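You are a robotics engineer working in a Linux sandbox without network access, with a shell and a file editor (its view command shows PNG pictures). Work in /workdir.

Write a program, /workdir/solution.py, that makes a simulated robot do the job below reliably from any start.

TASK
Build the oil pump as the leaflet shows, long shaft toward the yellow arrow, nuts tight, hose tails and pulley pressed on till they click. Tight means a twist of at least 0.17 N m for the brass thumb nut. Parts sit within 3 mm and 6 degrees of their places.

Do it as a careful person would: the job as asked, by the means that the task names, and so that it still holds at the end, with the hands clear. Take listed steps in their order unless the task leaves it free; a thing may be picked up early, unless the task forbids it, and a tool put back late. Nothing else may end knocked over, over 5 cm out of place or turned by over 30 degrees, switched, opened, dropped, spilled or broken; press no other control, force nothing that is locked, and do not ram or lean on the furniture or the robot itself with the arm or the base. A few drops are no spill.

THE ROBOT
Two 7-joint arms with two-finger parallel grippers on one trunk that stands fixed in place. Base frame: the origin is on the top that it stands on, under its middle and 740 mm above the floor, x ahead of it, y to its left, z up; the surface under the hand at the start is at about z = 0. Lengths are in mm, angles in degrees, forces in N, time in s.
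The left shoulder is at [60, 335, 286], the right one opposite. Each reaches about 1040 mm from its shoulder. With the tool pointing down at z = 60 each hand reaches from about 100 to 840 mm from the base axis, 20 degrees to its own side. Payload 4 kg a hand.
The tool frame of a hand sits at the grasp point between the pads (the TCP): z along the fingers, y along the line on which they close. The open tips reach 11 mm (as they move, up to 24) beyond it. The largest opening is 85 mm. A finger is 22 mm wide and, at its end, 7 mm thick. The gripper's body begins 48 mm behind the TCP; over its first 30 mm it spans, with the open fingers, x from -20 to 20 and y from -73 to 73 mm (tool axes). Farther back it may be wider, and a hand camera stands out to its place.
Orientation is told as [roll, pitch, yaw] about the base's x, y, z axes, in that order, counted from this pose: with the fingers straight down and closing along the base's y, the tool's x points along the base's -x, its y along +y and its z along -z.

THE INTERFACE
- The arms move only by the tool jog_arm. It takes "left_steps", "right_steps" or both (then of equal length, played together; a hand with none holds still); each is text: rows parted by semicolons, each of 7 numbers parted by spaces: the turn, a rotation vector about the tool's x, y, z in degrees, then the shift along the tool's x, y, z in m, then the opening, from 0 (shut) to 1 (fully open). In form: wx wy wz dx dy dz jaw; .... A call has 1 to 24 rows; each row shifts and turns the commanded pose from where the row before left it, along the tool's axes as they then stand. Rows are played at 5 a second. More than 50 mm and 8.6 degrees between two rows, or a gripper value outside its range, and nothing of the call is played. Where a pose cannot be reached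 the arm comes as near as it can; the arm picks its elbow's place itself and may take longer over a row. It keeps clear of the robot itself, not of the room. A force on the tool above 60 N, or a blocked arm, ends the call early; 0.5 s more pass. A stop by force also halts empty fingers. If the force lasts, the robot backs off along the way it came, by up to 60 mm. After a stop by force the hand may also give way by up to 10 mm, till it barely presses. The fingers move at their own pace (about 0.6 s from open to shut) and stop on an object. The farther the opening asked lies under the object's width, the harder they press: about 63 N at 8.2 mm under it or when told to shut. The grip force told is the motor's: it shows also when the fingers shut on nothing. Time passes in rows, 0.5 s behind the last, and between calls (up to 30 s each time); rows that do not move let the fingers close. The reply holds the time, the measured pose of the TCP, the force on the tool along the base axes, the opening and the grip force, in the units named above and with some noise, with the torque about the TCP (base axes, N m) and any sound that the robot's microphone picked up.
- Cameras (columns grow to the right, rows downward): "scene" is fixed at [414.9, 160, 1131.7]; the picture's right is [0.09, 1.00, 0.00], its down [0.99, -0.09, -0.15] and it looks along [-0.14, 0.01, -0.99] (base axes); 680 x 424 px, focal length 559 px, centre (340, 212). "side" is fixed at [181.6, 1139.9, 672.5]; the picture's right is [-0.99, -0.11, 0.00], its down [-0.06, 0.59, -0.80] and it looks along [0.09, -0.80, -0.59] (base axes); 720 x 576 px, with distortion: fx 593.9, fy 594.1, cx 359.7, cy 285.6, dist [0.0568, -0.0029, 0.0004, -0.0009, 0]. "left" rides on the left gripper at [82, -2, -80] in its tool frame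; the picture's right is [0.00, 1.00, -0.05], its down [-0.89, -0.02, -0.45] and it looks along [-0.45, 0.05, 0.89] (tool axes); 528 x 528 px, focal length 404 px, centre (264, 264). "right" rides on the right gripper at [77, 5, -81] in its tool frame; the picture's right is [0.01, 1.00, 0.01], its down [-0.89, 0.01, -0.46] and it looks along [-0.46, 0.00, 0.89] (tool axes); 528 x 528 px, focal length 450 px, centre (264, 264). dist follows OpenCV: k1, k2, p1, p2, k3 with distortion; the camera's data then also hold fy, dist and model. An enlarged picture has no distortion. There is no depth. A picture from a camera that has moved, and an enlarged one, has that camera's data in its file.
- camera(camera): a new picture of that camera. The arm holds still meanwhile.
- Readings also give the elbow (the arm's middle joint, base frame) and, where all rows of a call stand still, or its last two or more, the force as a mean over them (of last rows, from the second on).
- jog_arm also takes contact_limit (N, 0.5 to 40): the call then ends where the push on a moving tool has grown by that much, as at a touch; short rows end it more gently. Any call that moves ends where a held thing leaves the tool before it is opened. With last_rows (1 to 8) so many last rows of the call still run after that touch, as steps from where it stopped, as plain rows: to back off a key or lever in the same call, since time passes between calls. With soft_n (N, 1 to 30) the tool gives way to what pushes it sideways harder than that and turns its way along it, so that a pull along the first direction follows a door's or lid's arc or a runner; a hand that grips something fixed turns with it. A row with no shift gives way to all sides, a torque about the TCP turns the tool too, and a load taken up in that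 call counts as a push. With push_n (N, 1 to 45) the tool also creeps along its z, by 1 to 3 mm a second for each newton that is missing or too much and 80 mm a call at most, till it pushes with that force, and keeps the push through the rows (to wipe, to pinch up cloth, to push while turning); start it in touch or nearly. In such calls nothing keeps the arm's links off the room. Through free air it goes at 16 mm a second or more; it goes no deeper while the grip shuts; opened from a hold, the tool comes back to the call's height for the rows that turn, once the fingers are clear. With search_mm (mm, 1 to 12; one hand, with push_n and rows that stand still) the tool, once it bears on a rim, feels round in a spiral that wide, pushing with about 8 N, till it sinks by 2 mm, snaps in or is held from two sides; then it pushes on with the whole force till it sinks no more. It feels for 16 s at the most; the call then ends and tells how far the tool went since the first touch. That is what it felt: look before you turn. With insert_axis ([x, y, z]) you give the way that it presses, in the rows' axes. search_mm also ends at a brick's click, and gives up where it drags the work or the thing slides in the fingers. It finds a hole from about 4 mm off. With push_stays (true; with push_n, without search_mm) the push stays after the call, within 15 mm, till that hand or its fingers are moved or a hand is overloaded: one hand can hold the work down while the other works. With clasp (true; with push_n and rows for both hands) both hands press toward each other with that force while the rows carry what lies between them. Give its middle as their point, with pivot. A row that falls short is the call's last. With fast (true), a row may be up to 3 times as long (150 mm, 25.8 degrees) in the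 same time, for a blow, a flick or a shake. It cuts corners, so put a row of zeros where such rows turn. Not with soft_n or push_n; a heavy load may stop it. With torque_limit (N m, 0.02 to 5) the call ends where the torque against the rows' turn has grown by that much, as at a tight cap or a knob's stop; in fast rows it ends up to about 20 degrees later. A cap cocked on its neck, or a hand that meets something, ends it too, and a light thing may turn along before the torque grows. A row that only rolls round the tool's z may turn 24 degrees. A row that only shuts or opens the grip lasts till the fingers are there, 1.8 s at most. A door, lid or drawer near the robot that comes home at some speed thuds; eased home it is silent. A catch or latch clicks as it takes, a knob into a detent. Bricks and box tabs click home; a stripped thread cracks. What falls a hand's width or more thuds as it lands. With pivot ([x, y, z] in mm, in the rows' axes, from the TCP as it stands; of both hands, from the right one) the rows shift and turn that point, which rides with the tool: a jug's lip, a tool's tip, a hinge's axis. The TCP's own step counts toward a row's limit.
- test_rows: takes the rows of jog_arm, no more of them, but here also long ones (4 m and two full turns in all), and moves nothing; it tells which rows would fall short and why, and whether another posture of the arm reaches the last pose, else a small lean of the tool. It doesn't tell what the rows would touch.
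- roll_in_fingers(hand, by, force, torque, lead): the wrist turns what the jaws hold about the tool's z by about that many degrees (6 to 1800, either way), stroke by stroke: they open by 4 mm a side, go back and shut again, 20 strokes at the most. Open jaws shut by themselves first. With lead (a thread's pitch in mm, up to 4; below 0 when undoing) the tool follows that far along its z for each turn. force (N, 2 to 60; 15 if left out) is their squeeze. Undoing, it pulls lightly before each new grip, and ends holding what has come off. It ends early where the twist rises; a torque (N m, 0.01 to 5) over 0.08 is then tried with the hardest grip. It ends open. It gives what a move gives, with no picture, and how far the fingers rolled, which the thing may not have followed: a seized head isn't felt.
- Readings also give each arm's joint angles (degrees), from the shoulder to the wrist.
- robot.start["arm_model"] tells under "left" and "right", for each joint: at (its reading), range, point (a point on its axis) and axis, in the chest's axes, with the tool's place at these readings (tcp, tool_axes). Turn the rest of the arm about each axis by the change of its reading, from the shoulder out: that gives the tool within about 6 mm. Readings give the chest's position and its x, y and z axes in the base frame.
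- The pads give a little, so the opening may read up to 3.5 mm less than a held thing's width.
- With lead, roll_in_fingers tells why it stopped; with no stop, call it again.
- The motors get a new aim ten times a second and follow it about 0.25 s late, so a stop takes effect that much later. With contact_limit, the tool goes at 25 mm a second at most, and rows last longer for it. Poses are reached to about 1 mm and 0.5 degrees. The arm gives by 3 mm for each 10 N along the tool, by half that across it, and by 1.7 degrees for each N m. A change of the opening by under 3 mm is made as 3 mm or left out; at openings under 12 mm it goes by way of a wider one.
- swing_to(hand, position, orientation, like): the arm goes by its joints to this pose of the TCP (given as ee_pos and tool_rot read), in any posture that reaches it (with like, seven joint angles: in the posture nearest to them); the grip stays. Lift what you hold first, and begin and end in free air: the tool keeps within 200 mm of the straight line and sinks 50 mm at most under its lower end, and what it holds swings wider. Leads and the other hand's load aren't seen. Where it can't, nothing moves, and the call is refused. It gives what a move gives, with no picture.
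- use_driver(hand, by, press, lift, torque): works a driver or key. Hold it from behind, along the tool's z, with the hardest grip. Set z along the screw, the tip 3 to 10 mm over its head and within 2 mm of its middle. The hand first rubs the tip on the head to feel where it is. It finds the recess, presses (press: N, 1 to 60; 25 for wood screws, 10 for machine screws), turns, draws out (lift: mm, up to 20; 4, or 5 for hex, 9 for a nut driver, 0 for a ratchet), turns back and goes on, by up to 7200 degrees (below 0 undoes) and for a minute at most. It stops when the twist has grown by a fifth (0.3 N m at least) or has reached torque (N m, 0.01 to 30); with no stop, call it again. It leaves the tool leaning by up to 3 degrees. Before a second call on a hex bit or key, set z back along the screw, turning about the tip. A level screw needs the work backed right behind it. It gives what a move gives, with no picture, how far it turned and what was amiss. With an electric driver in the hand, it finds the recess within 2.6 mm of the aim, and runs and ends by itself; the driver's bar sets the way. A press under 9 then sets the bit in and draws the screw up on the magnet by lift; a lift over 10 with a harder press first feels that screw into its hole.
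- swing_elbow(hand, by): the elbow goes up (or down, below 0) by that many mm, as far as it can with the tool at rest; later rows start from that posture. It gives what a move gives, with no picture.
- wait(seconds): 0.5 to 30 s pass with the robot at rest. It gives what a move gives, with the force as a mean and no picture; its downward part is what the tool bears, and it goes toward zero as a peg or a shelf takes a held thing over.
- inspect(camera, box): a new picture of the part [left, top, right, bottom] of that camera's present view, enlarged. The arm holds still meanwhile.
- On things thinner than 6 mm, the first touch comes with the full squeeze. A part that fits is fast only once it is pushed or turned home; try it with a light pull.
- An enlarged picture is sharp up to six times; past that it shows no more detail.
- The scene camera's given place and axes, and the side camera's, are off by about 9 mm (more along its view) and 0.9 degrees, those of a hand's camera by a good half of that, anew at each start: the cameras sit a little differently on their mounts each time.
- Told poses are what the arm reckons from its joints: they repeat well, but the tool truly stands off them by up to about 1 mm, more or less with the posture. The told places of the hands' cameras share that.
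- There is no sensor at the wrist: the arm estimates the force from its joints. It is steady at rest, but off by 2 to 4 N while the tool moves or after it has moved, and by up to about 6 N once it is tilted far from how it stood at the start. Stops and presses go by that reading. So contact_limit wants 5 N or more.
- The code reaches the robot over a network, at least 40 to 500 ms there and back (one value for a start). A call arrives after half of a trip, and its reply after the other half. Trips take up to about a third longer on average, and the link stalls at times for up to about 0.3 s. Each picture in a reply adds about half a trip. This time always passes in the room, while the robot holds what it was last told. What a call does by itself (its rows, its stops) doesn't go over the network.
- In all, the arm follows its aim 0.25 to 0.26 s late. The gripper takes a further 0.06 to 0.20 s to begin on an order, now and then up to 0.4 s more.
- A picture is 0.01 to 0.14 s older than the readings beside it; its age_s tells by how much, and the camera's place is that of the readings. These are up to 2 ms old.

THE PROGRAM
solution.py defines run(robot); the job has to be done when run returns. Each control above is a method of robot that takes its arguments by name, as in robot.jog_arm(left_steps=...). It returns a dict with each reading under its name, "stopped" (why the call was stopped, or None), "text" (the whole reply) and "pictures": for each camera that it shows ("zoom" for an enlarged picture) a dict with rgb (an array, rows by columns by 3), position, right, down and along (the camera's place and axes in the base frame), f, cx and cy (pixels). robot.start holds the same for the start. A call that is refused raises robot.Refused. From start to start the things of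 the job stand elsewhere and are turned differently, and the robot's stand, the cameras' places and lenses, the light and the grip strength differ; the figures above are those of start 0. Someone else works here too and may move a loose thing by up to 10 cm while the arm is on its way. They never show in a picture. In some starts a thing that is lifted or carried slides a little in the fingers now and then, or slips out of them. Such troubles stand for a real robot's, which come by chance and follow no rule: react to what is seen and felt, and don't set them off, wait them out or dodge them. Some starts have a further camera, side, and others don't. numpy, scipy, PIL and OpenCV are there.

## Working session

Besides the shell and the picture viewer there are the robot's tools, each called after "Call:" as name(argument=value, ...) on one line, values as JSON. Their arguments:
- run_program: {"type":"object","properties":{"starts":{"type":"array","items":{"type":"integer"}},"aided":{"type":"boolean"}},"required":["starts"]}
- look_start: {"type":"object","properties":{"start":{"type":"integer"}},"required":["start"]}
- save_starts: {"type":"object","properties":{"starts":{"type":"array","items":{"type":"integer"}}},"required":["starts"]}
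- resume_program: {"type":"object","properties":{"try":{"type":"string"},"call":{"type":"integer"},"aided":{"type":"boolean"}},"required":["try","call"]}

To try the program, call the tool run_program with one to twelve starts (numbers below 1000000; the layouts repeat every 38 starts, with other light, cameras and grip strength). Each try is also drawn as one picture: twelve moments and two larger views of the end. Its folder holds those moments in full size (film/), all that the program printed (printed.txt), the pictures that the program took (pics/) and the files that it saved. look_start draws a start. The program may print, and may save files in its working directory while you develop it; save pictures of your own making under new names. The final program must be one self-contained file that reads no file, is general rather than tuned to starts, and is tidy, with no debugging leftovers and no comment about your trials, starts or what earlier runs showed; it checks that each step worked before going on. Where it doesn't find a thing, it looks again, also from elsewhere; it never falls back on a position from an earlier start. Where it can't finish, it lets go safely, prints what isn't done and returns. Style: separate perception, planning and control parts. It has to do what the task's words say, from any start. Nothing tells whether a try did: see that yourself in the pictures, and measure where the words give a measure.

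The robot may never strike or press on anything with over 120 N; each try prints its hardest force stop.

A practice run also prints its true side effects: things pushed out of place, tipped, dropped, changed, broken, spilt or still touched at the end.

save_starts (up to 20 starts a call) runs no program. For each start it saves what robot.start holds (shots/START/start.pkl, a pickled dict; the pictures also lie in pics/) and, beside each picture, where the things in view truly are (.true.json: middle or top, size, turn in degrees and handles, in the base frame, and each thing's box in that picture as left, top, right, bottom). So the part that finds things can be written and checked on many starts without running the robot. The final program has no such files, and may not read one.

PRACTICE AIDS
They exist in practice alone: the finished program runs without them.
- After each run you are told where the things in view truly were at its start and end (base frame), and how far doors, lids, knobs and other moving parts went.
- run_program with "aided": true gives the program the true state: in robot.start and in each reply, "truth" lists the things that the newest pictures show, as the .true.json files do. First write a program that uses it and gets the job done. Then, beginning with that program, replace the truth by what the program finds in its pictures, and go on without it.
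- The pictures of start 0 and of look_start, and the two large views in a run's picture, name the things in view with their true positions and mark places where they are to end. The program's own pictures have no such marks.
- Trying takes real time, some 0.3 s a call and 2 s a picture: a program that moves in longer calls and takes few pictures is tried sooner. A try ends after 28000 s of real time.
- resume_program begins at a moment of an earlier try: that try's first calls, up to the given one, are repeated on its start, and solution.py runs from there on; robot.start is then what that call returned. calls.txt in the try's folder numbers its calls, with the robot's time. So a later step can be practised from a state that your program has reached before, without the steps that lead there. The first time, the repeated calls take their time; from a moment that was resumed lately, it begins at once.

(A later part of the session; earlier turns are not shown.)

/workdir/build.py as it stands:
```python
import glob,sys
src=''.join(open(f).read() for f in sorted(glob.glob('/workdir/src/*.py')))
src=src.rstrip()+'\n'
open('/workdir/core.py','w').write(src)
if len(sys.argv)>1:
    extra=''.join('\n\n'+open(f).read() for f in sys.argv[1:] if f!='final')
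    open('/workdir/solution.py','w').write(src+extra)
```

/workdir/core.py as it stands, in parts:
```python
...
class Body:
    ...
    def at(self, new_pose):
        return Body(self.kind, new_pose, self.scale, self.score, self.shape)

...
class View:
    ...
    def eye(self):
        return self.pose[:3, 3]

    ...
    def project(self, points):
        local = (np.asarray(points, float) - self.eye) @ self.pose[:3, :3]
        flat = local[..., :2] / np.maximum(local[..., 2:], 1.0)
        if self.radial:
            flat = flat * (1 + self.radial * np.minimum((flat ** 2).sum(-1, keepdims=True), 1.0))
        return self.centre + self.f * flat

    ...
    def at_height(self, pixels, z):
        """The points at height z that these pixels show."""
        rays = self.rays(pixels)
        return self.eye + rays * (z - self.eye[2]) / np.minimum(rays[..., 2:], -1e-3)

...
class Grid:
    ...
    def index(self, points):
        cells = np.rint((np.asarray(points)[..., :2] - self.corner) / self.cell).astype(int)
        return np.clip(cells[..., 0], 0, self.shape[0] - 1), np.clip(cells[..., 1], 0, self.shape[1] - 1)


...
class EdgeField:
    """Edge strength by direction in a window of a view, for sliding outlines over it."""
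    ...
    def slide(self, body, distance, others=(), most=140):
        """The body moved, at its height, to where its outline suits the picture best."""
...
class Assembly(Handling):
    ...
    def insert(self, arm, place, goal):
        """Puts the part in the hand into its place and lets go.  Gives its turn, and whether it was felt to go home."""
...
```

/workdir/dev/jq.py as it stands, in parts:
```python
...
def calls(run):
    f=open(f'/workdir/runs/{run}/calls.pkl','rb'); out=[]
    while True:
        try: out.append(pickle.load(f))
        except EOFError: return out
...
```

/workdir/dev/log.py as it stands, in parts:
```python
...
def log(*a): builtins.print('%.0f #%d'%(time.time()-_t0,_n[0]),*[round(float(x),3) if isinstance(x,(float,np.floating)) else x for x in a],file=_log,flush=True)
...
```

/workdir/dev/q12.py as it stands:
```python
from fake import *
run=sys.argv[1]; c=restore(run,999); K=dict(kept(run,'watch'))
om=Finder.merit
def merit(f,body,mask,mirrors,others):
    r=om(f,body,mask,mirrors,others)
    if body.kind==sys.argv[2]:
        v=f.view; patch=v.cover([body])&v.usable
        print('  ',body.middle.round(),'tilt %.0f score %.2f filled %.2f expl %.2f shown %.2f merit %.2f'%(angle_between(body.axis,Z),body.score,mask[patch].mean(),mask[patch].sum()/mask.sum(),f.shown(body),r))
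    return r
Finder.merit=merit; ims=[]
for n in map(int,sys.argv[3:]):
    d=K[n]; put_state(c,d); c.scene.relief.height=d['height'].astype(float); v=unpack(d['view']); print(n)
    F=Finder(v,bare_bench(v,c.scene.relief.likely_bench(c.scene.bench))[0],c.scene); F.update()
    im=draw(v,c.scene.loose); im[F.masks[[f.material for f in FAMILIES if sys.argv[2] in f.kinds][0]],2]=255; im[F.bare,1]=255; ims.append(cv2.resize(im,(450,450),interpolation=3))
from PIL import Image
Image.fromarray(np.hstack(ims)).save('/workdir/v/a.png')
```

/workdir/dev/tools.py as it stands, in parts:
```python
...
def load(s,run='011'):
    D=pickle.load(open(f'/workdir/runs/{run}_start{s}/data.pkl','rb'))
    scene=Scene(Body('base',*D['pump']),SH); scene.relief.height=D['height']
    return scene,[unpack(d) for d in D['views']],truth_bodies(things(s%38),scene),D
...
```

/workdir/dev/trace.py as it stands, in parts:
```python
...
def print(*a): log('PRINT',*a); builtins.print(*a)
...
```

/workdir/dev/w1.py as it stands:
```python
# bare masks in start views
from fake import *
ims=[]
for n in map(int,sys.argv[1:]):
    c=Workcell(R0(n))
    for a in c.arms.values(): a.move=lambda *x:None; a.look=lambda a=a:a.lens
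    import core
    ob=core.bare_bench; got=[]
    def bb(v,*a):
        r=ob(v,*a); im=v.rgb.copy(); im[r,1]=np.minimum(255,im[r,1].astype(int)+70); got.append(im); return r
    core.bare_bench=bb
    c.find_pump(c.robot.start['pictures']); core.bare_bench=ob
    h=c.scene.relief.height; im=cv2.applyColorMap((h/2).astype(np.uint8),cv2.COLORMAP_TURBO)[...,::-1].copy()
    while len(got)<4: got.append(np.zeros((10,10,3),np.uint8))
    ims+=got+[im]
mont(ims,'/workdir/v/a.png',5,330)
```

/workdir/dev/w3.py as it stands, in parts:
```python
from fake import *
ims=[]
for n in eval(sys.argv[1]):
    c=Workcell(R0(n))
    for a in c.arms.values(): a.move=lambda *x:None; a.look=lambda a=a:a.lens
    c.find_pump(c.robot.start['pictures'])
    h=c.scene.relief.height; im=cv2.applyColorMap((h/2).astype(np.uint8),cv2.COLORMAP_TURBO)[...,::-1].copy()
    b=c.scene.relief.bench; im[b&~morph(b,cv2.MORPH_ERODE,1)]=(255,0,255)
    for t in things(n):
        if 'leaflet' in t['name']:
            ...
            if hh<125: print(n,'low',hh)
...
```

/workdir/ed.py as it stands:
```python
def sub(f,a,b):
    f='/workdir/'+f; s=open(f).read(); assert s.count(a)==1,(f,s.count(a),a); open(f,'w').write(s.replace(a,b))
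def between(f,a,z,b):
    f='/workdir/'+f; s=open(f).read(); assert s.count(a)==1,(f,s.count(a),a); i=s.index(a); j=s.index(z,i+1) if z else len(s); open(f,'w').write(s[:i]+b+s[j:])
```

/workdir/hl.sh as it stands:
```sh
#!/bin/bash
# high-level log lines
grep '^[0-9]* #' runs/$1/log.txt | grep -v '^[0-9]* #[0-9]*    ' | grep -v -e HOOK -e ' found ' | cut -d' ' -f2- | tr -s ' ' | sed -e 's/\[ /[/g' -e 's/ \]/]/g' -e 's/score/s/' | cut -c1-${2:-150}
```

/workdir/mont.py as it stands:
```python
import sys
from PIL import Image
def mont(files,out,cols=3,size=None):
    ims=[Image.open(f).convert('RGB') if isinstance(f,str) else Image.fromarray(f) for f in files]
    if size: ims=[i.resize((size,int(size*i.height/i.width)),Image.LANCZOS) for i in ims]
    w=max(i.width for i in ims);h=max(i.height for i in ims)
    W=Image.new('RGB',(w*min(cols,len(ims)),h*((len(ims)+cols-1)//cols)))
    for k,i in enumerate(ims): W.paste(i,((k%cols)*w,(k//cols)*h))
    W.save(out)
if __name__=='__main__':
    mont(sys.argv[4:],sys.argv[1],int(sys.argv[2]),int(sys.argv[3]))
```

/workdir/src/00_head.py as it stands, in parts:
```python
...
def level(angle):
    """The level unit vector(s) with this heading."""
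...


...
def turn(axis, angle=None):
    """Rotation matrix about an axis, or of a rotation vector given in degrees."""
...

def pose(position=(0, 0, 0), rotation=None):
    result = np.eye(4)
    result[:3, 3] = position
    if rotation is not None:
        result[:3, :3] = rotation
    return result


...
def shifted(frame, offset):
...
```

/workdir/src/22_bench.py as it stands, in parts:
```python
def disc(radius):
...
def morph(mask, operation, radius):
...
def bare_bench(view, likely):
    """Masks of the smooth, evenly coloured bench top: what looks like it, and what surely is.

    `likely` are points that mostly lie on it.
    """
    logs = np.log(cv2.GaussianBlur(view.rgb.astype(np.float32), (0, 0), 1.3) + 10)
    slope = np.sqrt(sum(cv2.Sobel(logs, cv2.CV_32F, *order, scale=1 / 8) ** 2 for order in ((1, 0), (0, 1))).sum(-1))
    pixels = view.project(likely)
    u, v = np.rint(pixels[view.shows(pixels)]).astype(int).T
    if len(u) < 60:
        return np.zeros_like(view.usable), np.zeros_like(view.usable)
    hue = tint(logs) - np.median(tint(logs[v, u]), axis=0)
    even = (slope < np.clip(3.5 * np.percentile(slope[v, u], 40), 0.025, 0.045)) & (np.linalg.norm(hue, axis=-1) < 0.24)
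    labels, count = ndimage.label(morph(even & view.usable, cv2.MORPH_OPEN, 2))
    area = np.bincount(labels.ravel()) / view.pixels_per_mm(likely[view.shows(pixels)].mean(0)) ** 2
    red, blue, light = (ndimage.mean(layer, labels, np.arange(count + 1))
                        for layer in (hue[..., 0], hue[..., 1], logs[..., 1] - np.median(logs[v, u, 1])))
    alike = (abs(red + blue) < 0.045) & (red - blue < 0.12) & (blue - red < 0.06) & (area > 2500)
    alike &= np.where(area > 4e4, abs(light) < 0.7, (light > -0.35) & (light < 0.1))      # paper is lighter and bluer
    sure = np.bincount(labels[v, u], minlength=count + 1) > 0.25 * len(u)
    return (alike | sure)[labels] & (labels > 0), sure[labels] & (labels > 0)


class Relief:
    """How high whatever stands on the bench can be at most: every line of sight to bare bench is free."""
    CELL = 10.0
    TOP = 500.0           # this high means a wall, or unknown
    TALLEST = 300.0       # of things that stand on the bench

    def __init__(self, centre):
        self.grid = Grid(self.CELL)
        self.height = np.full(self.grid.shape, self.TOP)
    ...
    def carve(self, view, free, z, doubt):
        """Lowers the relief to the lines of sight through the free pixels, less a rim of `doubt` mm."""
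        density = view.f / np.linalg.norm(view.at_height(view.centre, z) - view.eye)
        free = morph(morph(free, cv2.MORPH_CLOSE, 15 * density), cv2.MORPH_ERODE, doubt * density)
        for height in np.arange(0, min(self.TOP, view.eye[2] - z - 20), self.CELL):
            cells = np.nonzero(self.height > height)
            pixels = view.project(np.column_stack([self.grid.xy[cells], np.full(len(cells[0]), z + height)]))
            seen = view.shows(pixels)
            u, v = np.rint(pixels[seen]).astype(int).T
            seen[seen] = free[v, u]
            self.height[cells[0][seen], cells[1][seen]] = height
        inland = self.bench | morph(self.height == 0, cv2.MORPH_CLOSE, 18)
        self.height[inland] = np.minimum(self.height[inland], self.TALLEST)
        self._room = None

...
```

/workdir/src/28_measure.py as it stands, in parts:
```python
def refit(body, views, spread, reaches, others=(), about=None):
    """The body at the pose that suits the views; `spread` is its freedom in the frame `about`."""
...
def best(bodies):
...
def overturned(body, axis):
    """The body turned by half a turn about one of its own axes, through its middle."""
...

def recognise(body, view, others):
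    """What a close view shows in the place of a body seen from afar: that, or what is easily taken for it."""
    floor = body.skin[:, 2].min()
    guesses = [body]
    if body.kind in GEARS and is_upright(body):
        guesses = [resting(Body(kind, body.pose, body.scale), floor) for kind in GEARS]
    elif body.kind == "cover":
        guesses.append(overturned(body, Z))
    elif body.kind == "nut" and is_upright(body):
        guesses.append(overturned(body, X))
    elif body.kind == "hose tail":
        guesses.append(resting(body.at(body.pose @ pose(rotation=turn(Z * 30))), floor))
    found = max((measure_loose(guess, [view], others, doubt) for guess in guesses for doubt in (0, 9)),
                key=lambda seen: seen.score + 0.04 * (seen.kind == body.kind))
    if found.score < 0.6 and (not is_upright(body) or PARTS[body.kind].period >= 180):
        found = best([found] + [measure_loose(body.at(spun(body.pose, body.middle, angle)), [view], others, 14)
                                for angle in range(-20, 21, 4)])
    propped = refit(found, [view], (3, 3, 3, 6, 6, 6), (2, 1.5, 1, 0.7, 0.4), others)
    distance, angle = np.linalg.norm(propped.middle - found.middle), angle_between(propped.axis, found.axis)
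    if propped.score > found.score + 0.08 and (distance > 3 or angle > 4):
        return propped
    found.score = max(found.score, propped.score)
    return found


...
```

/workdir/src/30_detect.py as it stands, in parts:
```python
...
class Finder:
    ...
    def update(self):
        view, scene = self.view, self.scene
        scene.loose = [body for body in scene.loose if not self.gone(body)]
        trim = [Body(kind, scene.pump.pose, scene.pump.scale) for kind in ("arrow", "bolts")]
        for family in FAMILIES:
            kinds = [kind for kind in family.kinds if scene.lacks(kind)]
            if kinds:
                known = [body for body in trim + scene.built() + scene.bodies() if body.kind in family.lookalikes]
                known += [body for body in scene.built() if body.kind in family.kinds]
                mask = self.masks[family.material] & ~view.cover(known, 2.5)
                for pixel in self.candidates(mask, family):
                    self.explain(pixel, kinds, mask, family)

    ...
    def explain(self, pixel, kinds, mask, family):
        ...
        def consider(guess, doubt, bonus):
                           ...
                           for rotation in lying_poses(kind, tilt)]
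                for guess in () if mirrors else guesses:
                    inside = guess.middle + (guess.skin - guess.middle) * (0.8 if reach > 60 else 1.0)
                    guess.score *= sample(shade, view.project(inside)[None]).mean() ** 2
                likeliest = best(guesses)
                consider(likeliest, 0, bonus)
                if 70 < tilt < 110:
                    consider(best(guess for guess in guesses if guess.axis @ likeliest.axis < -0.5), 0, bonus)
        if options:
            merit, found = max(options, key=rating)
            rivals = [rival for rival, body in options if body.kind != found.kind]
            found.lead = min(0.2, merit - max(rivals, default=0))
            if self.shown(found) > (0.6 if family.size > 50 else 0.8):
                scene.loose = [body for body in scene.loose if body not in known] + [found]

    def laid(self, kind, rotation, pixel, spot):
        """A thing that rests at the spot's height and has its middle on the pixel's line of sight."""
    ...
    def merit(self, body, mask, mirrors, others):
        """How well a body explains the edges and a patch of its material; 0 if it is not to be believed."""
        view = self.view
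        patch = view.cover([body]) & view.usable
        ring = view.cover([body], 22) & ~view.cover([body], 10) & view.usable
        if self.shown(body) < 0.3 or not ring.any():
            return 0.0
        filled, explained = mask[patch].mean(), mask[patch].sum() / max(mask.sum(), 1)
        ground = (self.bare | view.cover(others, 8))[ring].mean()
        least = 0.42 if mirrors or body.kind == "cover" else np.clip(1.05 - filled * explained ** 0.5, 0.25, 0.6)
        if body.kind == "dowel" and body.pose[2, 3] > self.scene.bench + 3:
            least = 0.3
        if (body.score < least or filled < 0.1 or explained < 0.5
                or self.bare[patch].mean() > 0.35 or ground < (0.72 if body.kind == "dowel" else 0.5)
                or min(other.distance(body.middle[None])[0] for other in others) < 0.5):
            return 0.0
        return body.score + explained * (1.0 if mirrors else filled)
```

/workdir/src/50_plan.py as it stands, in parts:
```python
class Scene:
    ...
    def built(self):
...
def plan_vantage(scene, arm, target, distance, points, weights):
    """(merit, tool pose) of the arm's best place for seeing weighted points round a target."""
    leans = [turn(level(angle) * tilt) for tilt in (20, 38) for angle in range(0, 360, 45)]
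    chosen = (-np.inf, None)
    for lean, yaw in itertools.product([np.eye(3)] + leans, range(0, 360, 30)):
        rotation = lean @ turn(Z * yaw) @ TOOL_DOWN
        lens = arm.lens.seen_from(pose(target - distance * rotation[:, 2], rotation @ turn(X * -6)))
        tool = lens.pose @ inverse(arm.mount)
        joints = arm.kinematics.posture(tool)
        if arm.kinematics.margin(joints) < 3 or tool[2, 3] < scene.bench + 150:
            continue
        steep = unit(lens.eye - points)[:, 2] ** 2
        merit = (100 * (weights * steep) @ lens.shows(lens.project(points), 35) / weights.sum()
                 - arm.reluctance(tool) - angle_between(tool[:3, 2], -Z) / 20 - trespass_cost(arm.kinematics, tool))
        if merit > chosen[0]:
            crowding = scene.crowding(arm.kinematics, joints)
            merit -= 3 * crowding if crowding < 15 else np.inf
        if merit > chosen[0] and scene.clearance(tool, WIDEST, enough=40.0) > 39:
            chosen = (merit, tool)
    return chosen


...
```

View /workdir/v/a.png

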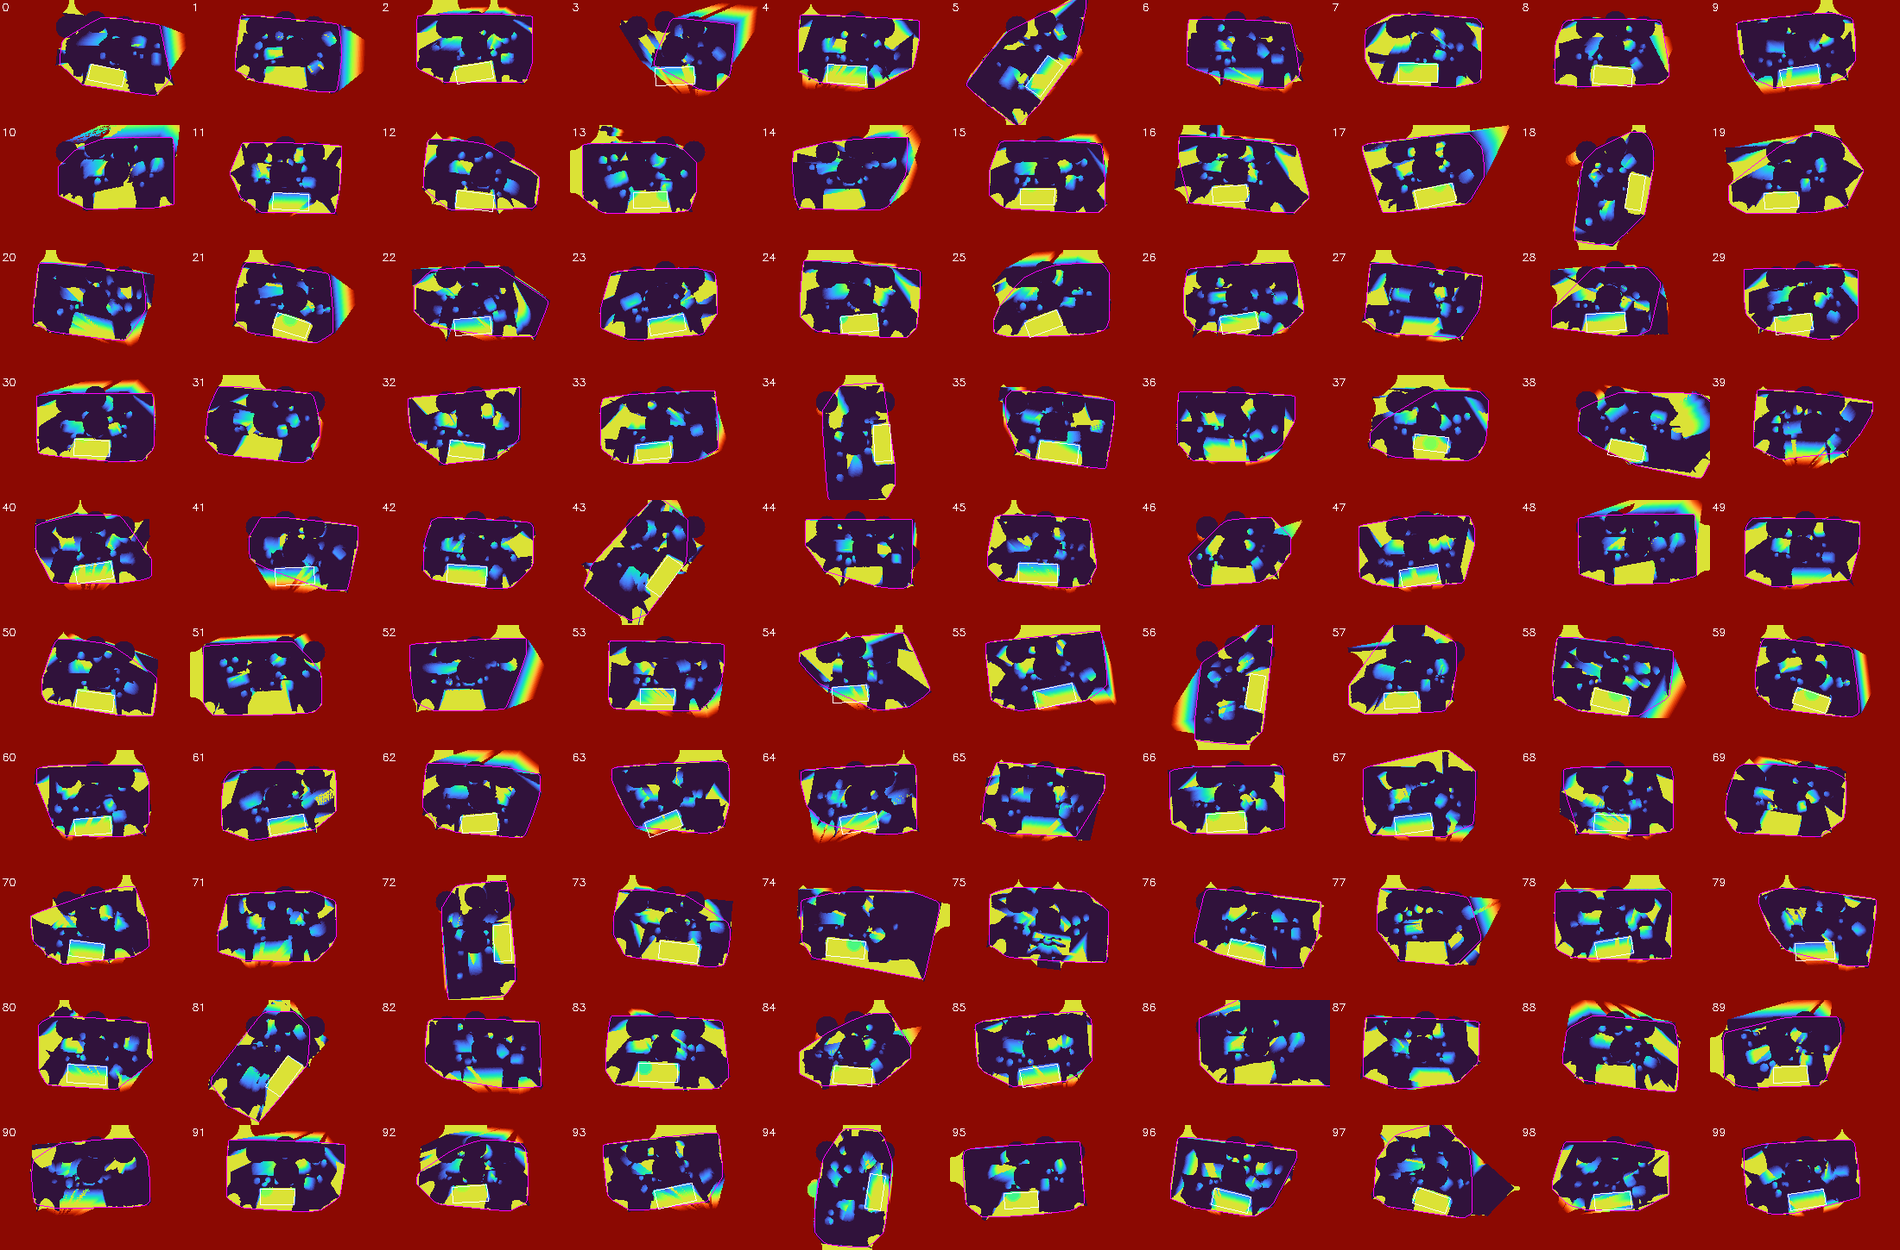

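```bash
cd /workdir/dev; sed -i 's/r=ob(v,\*a); im=v.rgb.copy(); im\[r,1\]=np.minimum(255,im\[r,1\].astype(int)+70); got.append(im); return r/R=ob(v,*a); r=R[0]; im=v.rgb.copy(); im[r,1]=np.minimum(255,im[r,1].astype(int)+70); im[r\&~R[1],2]=255; p=v.project(a[0]); p=p[v.shows(p)].round().astype(int); im[p[:,1],p[:,0]]=(255,0,0); im[p[:,1]-1,p[:,0]]=(255,0,0); got.append(im); return R/' w1.py; sed -i 's/5,330/5,380/' w1.py; python3 w1.py 75 38 74
```

```text
(no output)
```

View /workdir/v/a.png

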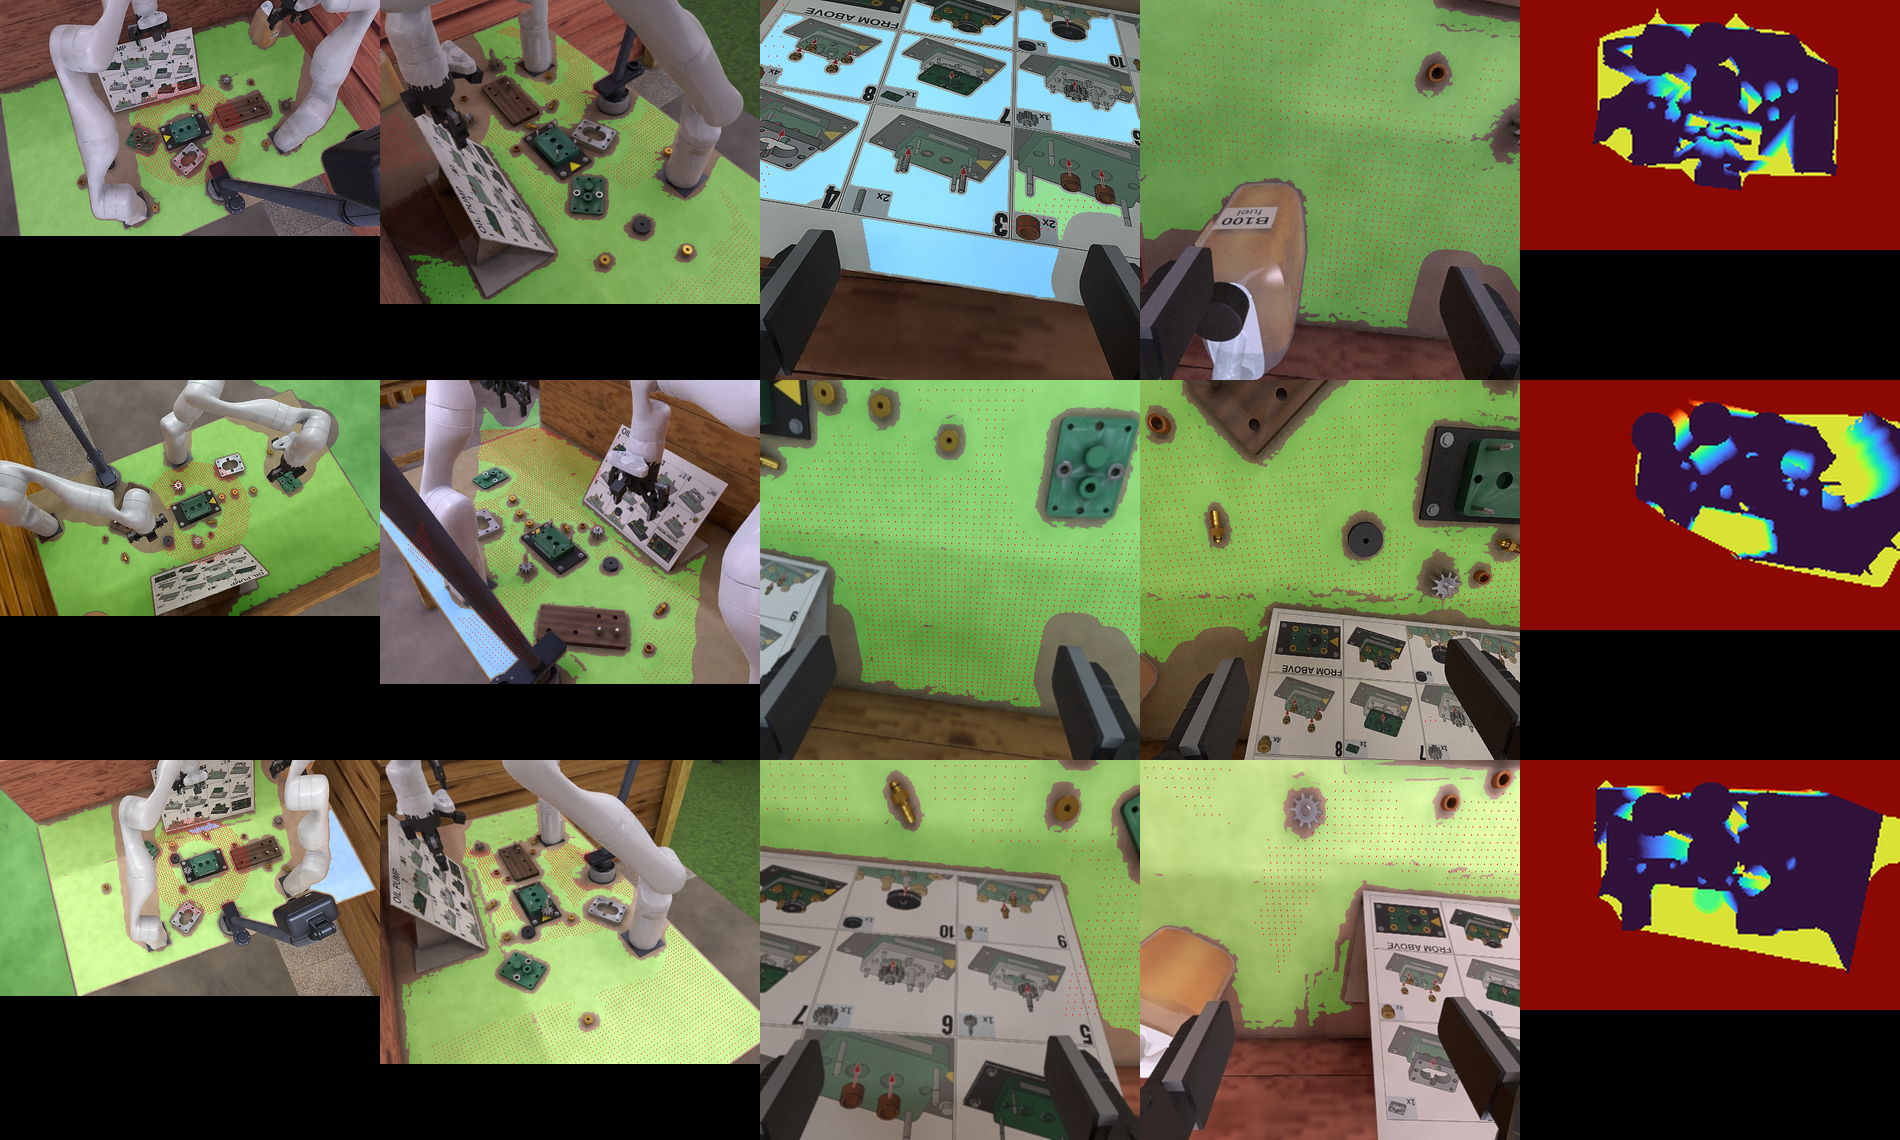

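```bash
cd /workdir; python3 - <<'E'
from ed import *
f='src/22_bench.py'
between(f,'    sure = np.bincount(labels[v, u]','class Relief','''    sure = np.bincount(labels[v, u], minlength=count + 1) > max(120, 0.25 * len(u))
    alike[0] = sure[0] = False
    greyer = cv2.GaussianBlur(hue[..., 1] - hue[..., 0], (0, 0), 3) > 0.08
    return (sure | alike & sure.any())[labels], sure[labels] & ~greyer


''')
sub(f,"    if len(u) < 60:","    if len(u) < 120:")
sub(f,"inland = self.bench | morph(self.height == 0, cv2.MORPH_CLOSE, 18)","inland = self.bench | ndimage.binary_closing(self.height == 0, disc(18))")
E
python3 build.py; cd dev
export OMP_NUM_THREADS=1; python3 w3.py 'range(50)' /tmp/a.npy & python3 w3.py 'range(50,100)' /tmp/b.npy; wait; python3 -c "
import sys; sys.path.insert(0,'..')
import numpy as np
from mont import mont
mont(list(np.load('/tmp/a.npy'))+list(np.load('/tmp/b.npy')),'../v/a.png',10,170)"
```

```text
(no output)
```

View /workdir/v/a.png

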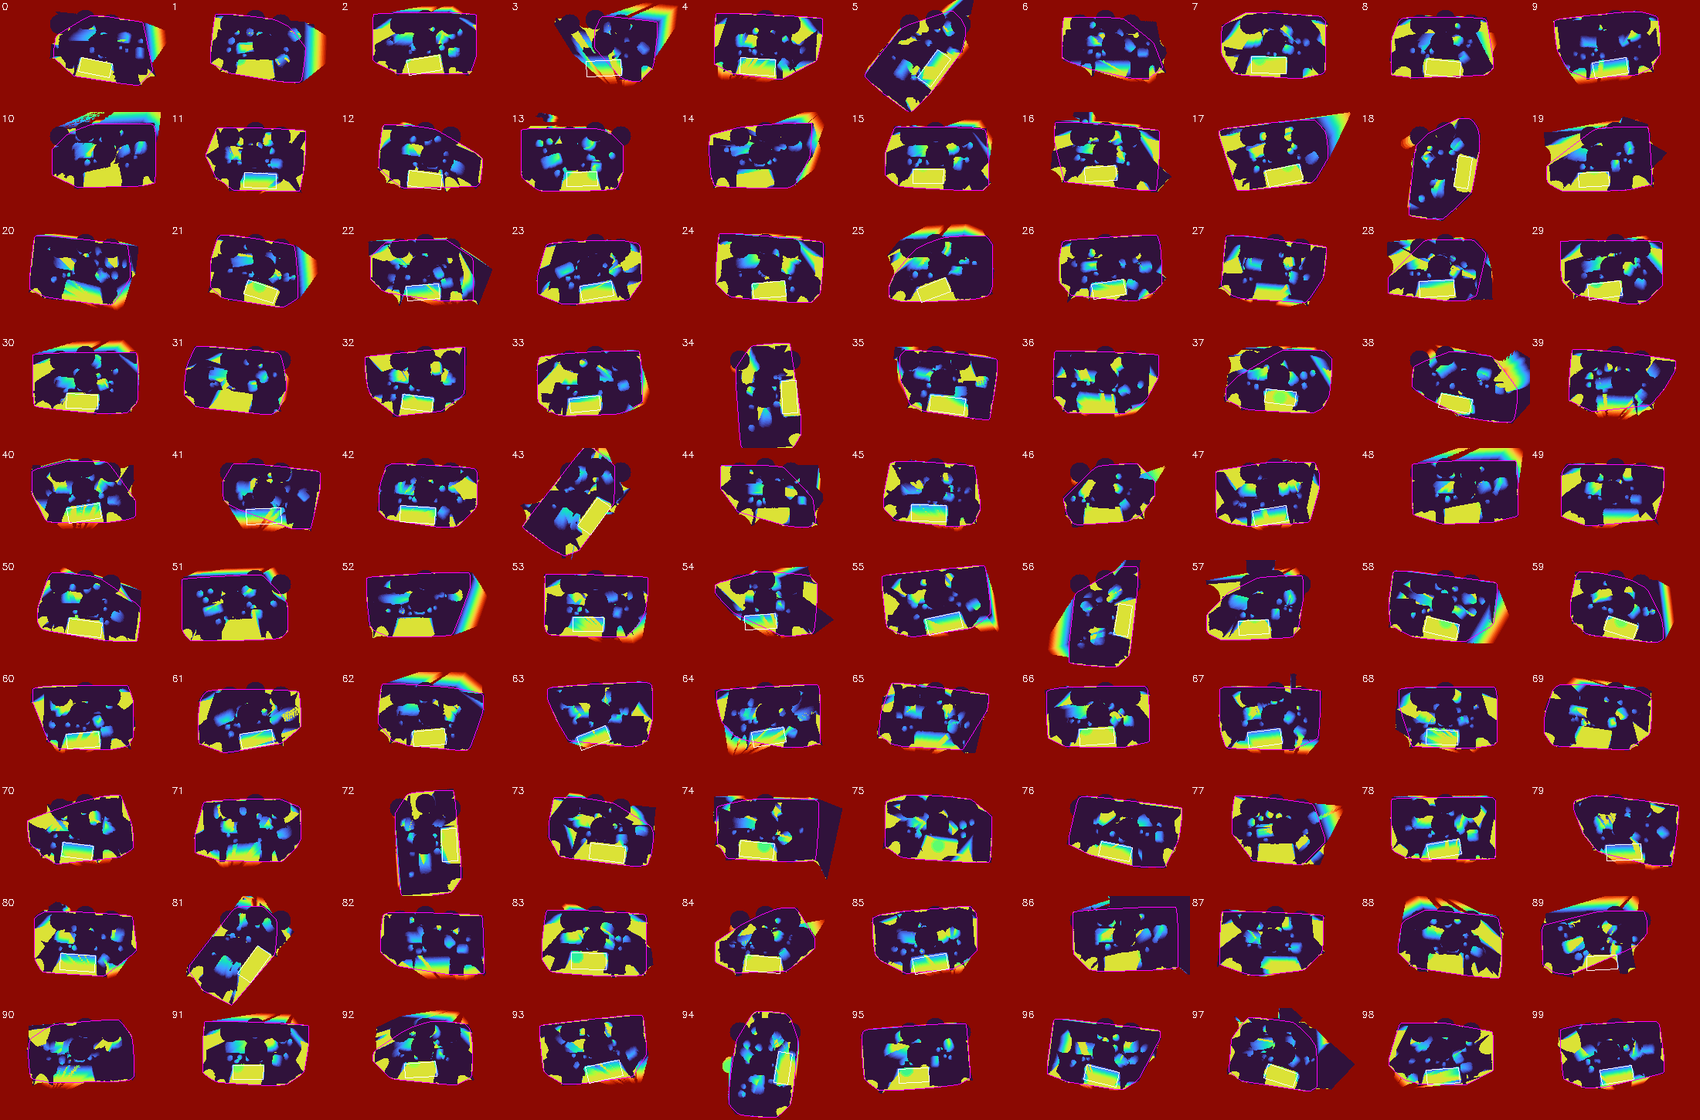

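```bash
cd /workdir; ./hl.sh 020_start46 | awk '{n=substr($1,2)+0; if(n>505&&n<640)print}' | head -30; ls runs/020_start46/k5*watch* runs/020_start46/k6*watch* | xargs -n1 basename | tr '\n' ' '; cd dev; python3 q12.py 020_start46 cover $(ls ../runs/020_start46/k5[2-9]*watch* | head -4 | sed 's/.*\/k//; s/_.*//')
```

```text
#508 pump [0.1 -0.01 -0.86] s 0.651
#508 seated short gear [-0.09 -0.12 -0.01] [0.38 -0.49 -0.03] s 0.911
#508 ===== cover (0, 0)
#508 chosen left cost 16.234 direct True open 71.541 width 57.541 tilt 0.004 [489.35 250.45 3.67]
#513 recognise cover -> cover [-0.52 -0.58 -0.08] ang 0.137 tilt 0.007 s 0.676
#517 held False [-0.52 0.42 -0.38] [-0.06 0.25 -0.02] s 0.578
#517 held False [0.09 0.03 -0.22] [-0.05 0.14 0.01] s 0.594
#518 STRESS drop cover [450.82 132.14 139.01]
#522 PRINT Trying again: the pump cover slipped out of the fingers.
k529_watch.pkl k536_watch.pkl k543_watch.pkl k550_watch.pkl k557_watch.pkl k564_watch.pkl k571_watch.pkl k578_watch.pkl k585_watch.pkl k594_watch.pkl k602_watch.pkl k609_watch.pkl k617_watch.pkl k626_watch.pkl k633_watch.pkl k640_watch.pkl k648_watch.pkl k655_watch.pkl k662_watch.pkl k669_watch.pkl k676_watch.pkl k687_watch.pkl k695_watch.pkl 529
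   [440.  65.   3.] tilt 0 score 0.37 filled 0.89 expl 0.96 shown 1.00 merit 0.00
   [438.  65.   3.] tilt 180 score 0.27 filled 0.86 expl 1.00 shown 1.00 merit 0.00
536
   [438.  67.   3.] tilt 0 score 0.36 filled 0.89 expl 0.91 shown 1.00 merit 0.00
   [439.  65.   3.] tilt 180 score 0.29 filled 0.89 expl 0.98 shown 1.00 merit 0.00
543
   [440.  59.   3.] tilt 0 score 0.24 filled 0.91 expl 0.94 shown 0.85 merit 0.00
   [437.  74.   3.] tilt 180 score 0.24 filled 0.84 expl 0.97 shown 0.90 merit 0.00
550
   [435.  62.   3.] tilt 0 score 0.16 filled 0.76 expl 0.95 shown 0.55 merit 0.00
   [438.  66.   3.] tilt 180 score 0.34 filled 0.92 expl 1.00 shown 0.53 merit 0.00
   [-269.  202.    3.] tilt 0 score 0.07 filled 0.93 expl 0.53 shown 0.93 merit 0.00
   [-245.  171.    3.] tilt 180 score 0.15 filled 0.90 expl 0.61 shown 1.00 merit 0.00
```

View /workdir/v/a.png

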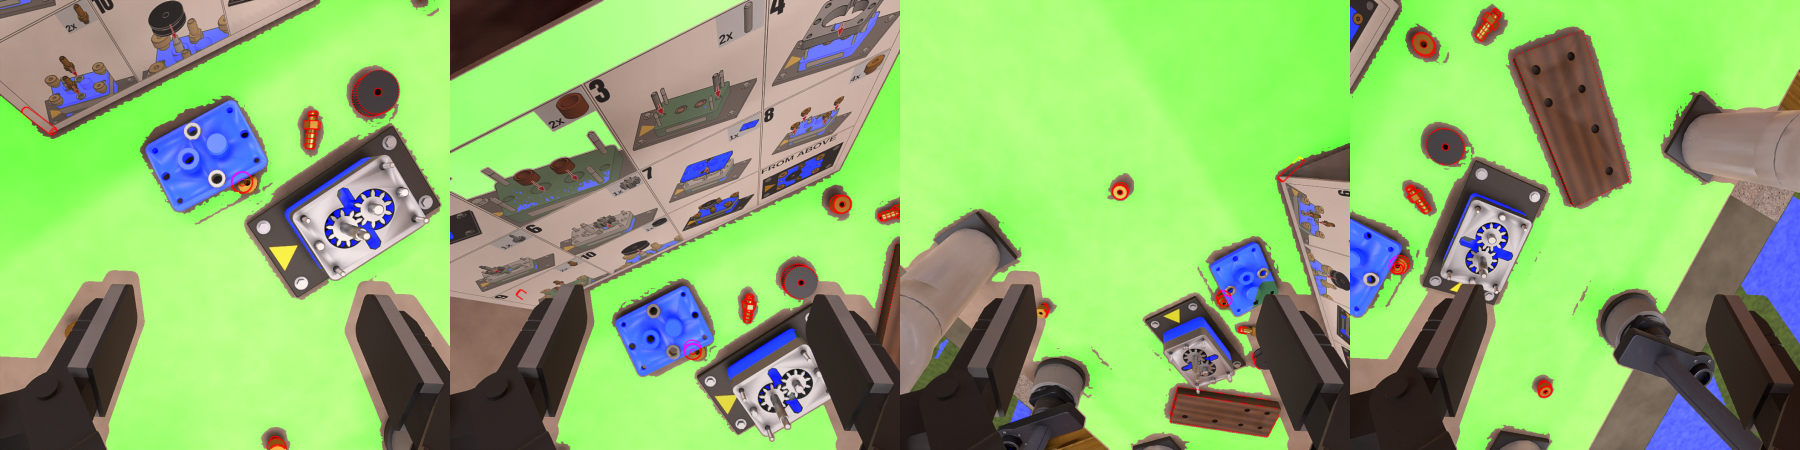

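```bash
cd /workdir; cat > dev/w4.py <<'E'
import pickle,glob,re,numpy as np
for d in sorted(glob.glob('/workdir/runs/0[12]*')):
    try: L=open(d+'/log.txt').read().split('\n')
    except: continue
    try: f=open(d+'/calls.pkl','rb')
    except: continue
    C={}
    try:
        while 1: c=pickle.load(f); C[c[0]]=c
    except Exception: pass
    stress=[int(l.split()[1][1:]) for l in L if 'STRESS' in l]
    for i,l in enumerate(L):
        if 'slipped' in l:
            n=int(l.split()[1][1:])
            if any(0<=n-s<8 for s in stress): continue
            ch=[x for x in L[:i] if ' chosen ' in x][-1]; h=ch.split()[3]; m=int(ch.split()[1][1:])
            print(d[-11:],n,n-m,l.split('the ')[1][:12],ch[ch.index('['):],[ (C[k][2].get(h+'_steps','').count(';')+1,np.round(C[k][3][h+'_ee_pos']).tolist()) for k in(n-2,n-1) if h+'_ee_pos' in C[k][3]])
E
python3 dev/w4.py
```

```text
/017_start1 225 9 gear case sl [461.89 260.29   4.87] [(6, [468.0, 295.0, 49.0]), (11, [454.0, 258.0, 121.0])]
/017_start1 276 10 short shaft  [ 380.91 -342.26   16.97] [(6, [380.0, -343.0, 77.0]), (15, [385.0, -332.0, 167.0])]
/017_start1 316 13 pump cover s [188.31 490.03   7.86] [(4, [186.0, 492.0, 186.0]), (1, [293.0, 428.0, 187.0])]
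/017_start1 420 10 brass thumb  [376.63 379.78   5.61] [(6, [377.0, 380.0, 53.0]), (12, [401.0, 295.0, 144.0])]
/017_start1 724 14 belt pulley  [151.19 -85.39   3.39] [(6, [151.0, -86.0, 44.0]), (4, [151.0, -86.0, 174.0])]
017_start13 733 12 belt pulley  [ 153.54 -264.79    7.26] [(6, [156.0, -263.0, 49.0]), (8, [177.0, -254.0, 146.0])]
018_start34 552 12 hose tail sl [ 659.01 -176.87   -0.16] [(1, [662.0, -156.0, 42.0]), (5, [662.0, -156.0, 204.0])]
018_start36 200 11 gear case sl [ 96.69 178.02   6.81] [(6, [132.0, 182.0, 50.0])]
/018_start4 598 10 hose tail sl [530.   260.     7.39] [(6, [504.0, 261.0, 48.0]), (5, [505.0, 261.0, 207.0])]
019_start11 252 8 pump cover s [106.88 172.98   4.38] [(6, [105.0, 174.0, 49.0])]
019_start11 364 12 brass thumb  [197.64 -58.11   2.04] [(6, [198.0, -60.0, 51.0]), (8, [253.0, -78.0, 140.0])]
019_start18 615 11 brass thumb  [267.26 -76.89   1.64] [(6, [268.0, -79.0, 51.0]), (4, [268.0, -78.0, 183.0])]
019_start31 224 10 long shaft g [  71.38 -433.69   36.33] [(6, [70.0, -441.0, 82.0]), (18, [202.0, -432.0, 138.0])]
/019_start5 256 10 pump cover s [132.46 165.08  10.6 ] [(4, [132.0, 165.0, 190.0]), (1, [295.0, 74.0, 192.0])]
/019_start5 595 10 hose tail sl [ 751.67 -282.38    6.05] [(6, [728.0, -288.0, 49.0]), (5, [728.0, -289.0, 211.0])]
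020_start44 260 13 bronze bush  [ 470.   -440.     -2.92] [(6, [472.0, -442.0, 47.0]), (19, [446.0, -60.0, 117.0])]
020_start44 276 9 bronze bush  [ 492.75 -105.06    0.31] [(6, [493.0, -106.0, 43.0]), (20, [440.0, 164.0, 142.0])]
020_start44 585 8 pump cover s [444.93 463.08   2.56] [(6, [444.0, 462.0, 46.0])]
020_start47 356 11 long shaft g [490.   470.     8.34] [(6, [479.0, 453.0, 43.0]), (4, [479.0, 453.0, 174.0])]
020_start47 896 11 hose tail sl [ 112.32 -208.66    0.52] [(1, [327.0, 32.0, 183.0]), (1, [414.0, 93.0, 186.0])]
```

```bash
cd /workdir; python3 - <<'E'
from ed import *
f='src/28_measure.py'
sub(f,'def recognise(body, view, others):','''def measure_propped(flange, view):
    """A flange that has fallen onto something, from the place on the bench where it seems to lie."""
    edges, guesses = EdgeField(view, flange.middle, flange.reach + 55, 0.55), []
    for rise, lean, yaw in itertools.product((10, 35, 60), leans(12, 26), range(0, 180, 6)):
        middle = view.at_height(view.project(flange.middle), flange.middle[2] + rise)
        guess = flange.at(pose(middle, lean @ turn(Z * yaw)) @ shifted(flange.pose, -flange.middle))
        guesses.append(edges.slide(guess, 30))
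    found = best(refit(guess, [view], (4, 4, 12, 6, 6, 4), (5, 3, 2, 1.2, 0.7))
                 for guess in sorted(guesses, key=lambda guess: -guess.score)[:20])
    return best(refit(guess, [view], (2, 2, 4, 2, 2, 2), (1.2, 0.7)) for guess in (found, overturned(found, Z)))


def recognise(body, view, others):''')
sub('src/00_head.py','def pose(position','''def leans(*tilts):
    """No rotation, and those that tip the vertical by these angles to eight sides."""
    return [np.eye(3)] + [turn(level(angle) * tilt) for tilt in tilts for angle in range(0, 360, 45)]


def pose(position''')
f='src/50_plan.py'
sub(f,"    leans = [turn(level(angle) * tilt) for tilt in (20, 38) for angle in range(0, 360, 45)]\n","")
sub(f,"itertools.product([np.eye(3)] + leans,","itertools.product(leans(20, 38),")
f='src/30_detect.py'
sub(f,'''        if options:
            merit, found''','''        if family.size > 50 and kinds[0] in scene.upset and all(merit < 1.45 for merit, _ in options):
            consider(measure_propped(self.laid(kinds[0], np.eye(3), pixel, spot), view), 0, -0.05)
        if options:
            merit, found''')
sub(f,'''                known += [body for body in scene.built() if body.kind in family.kinds]
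''','''                known += [body for body in scene.built() if body.kind in family.kinds]
                if family.size > 50 and kinds[0] in scene.upset:
                    known.remove(scene.pump)
''')
sub(f,"filled < 0.1 or","filled < (0.3 if body.reach > 60 else 0.1) or")
E
python3 build.py; cd dev; time python3 q12.py 020_start46 cover 529 536 543 550
```

```text
529
   [440.  65.   3.] tilt 0 score 0.37 filled 0.89 expl 0.96 shown 1.00 merit 0.00
   [438.  65.   3.] tilt 180 score 0.27 filled 0.86 expl 1.00 shown 1.00 merit 0.00
   [439.  65.  10.] tilt 13 score 0.65 filled 0.92 expl 1.00 shown 1.00 merit 1.57
536
   [438.  67.   3.] tilt 0 score 0.36 filled 0.89 expl 0.91 shown 1.00 merit 0.00
   [439.  65.   3.] tilt 180 score 0.29 filled 0.89 expl 0.98 shown 1.00 merit 0.00
   [438.  65.  11.] tilt 13 score 0.67 filled 0.90 expl 1.00 shown 1.00 merit 1.58
543
   [438.  58.   3.] tilt 0 score 0.32 filled 0.89 expl 0.92 shown 0.84 merit 0.00
   [438.  74.   3.] tilt 180 score 0.23 filled 0.85 expl 0.97 shown 0.89 merit 0.00
   [439.  64.  11.] tilt 13 score 0.69 filled 0.91 expl 1.00 shown 0.86 merit 1.60
550
   [435.  62.   3.] tilt 0 score 0.16 filled 0.76 expl 0.95 shown 0.55 merit 0.00
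   [438.  66.   3.] tilt 180 score 0.34 filled 0.92 expl 1.00 shown 0.53 merit 0.00
   [439.  68.   7.] tilt 14 score 0.63 filled 0.90 expl 1.00 shown 0.45 merit 1.53
   [-269.  202.    3.] tilt 0 score 0.07 filled 0.93 expl 0.53 shown 0.93 merit 0.00
   [-245.  171.    3.] tilt 180 score 0.15 filled 0.90 expl 0.61 shown 1.00 merit 0.00
   [-221.  149.   64.] tilt 16 score 0.06 filled 0.99 expl 0.82 shown 0.80 merit 0.00
real	0m47.505s
user	1m4.781s
sys	0m0.688s
```

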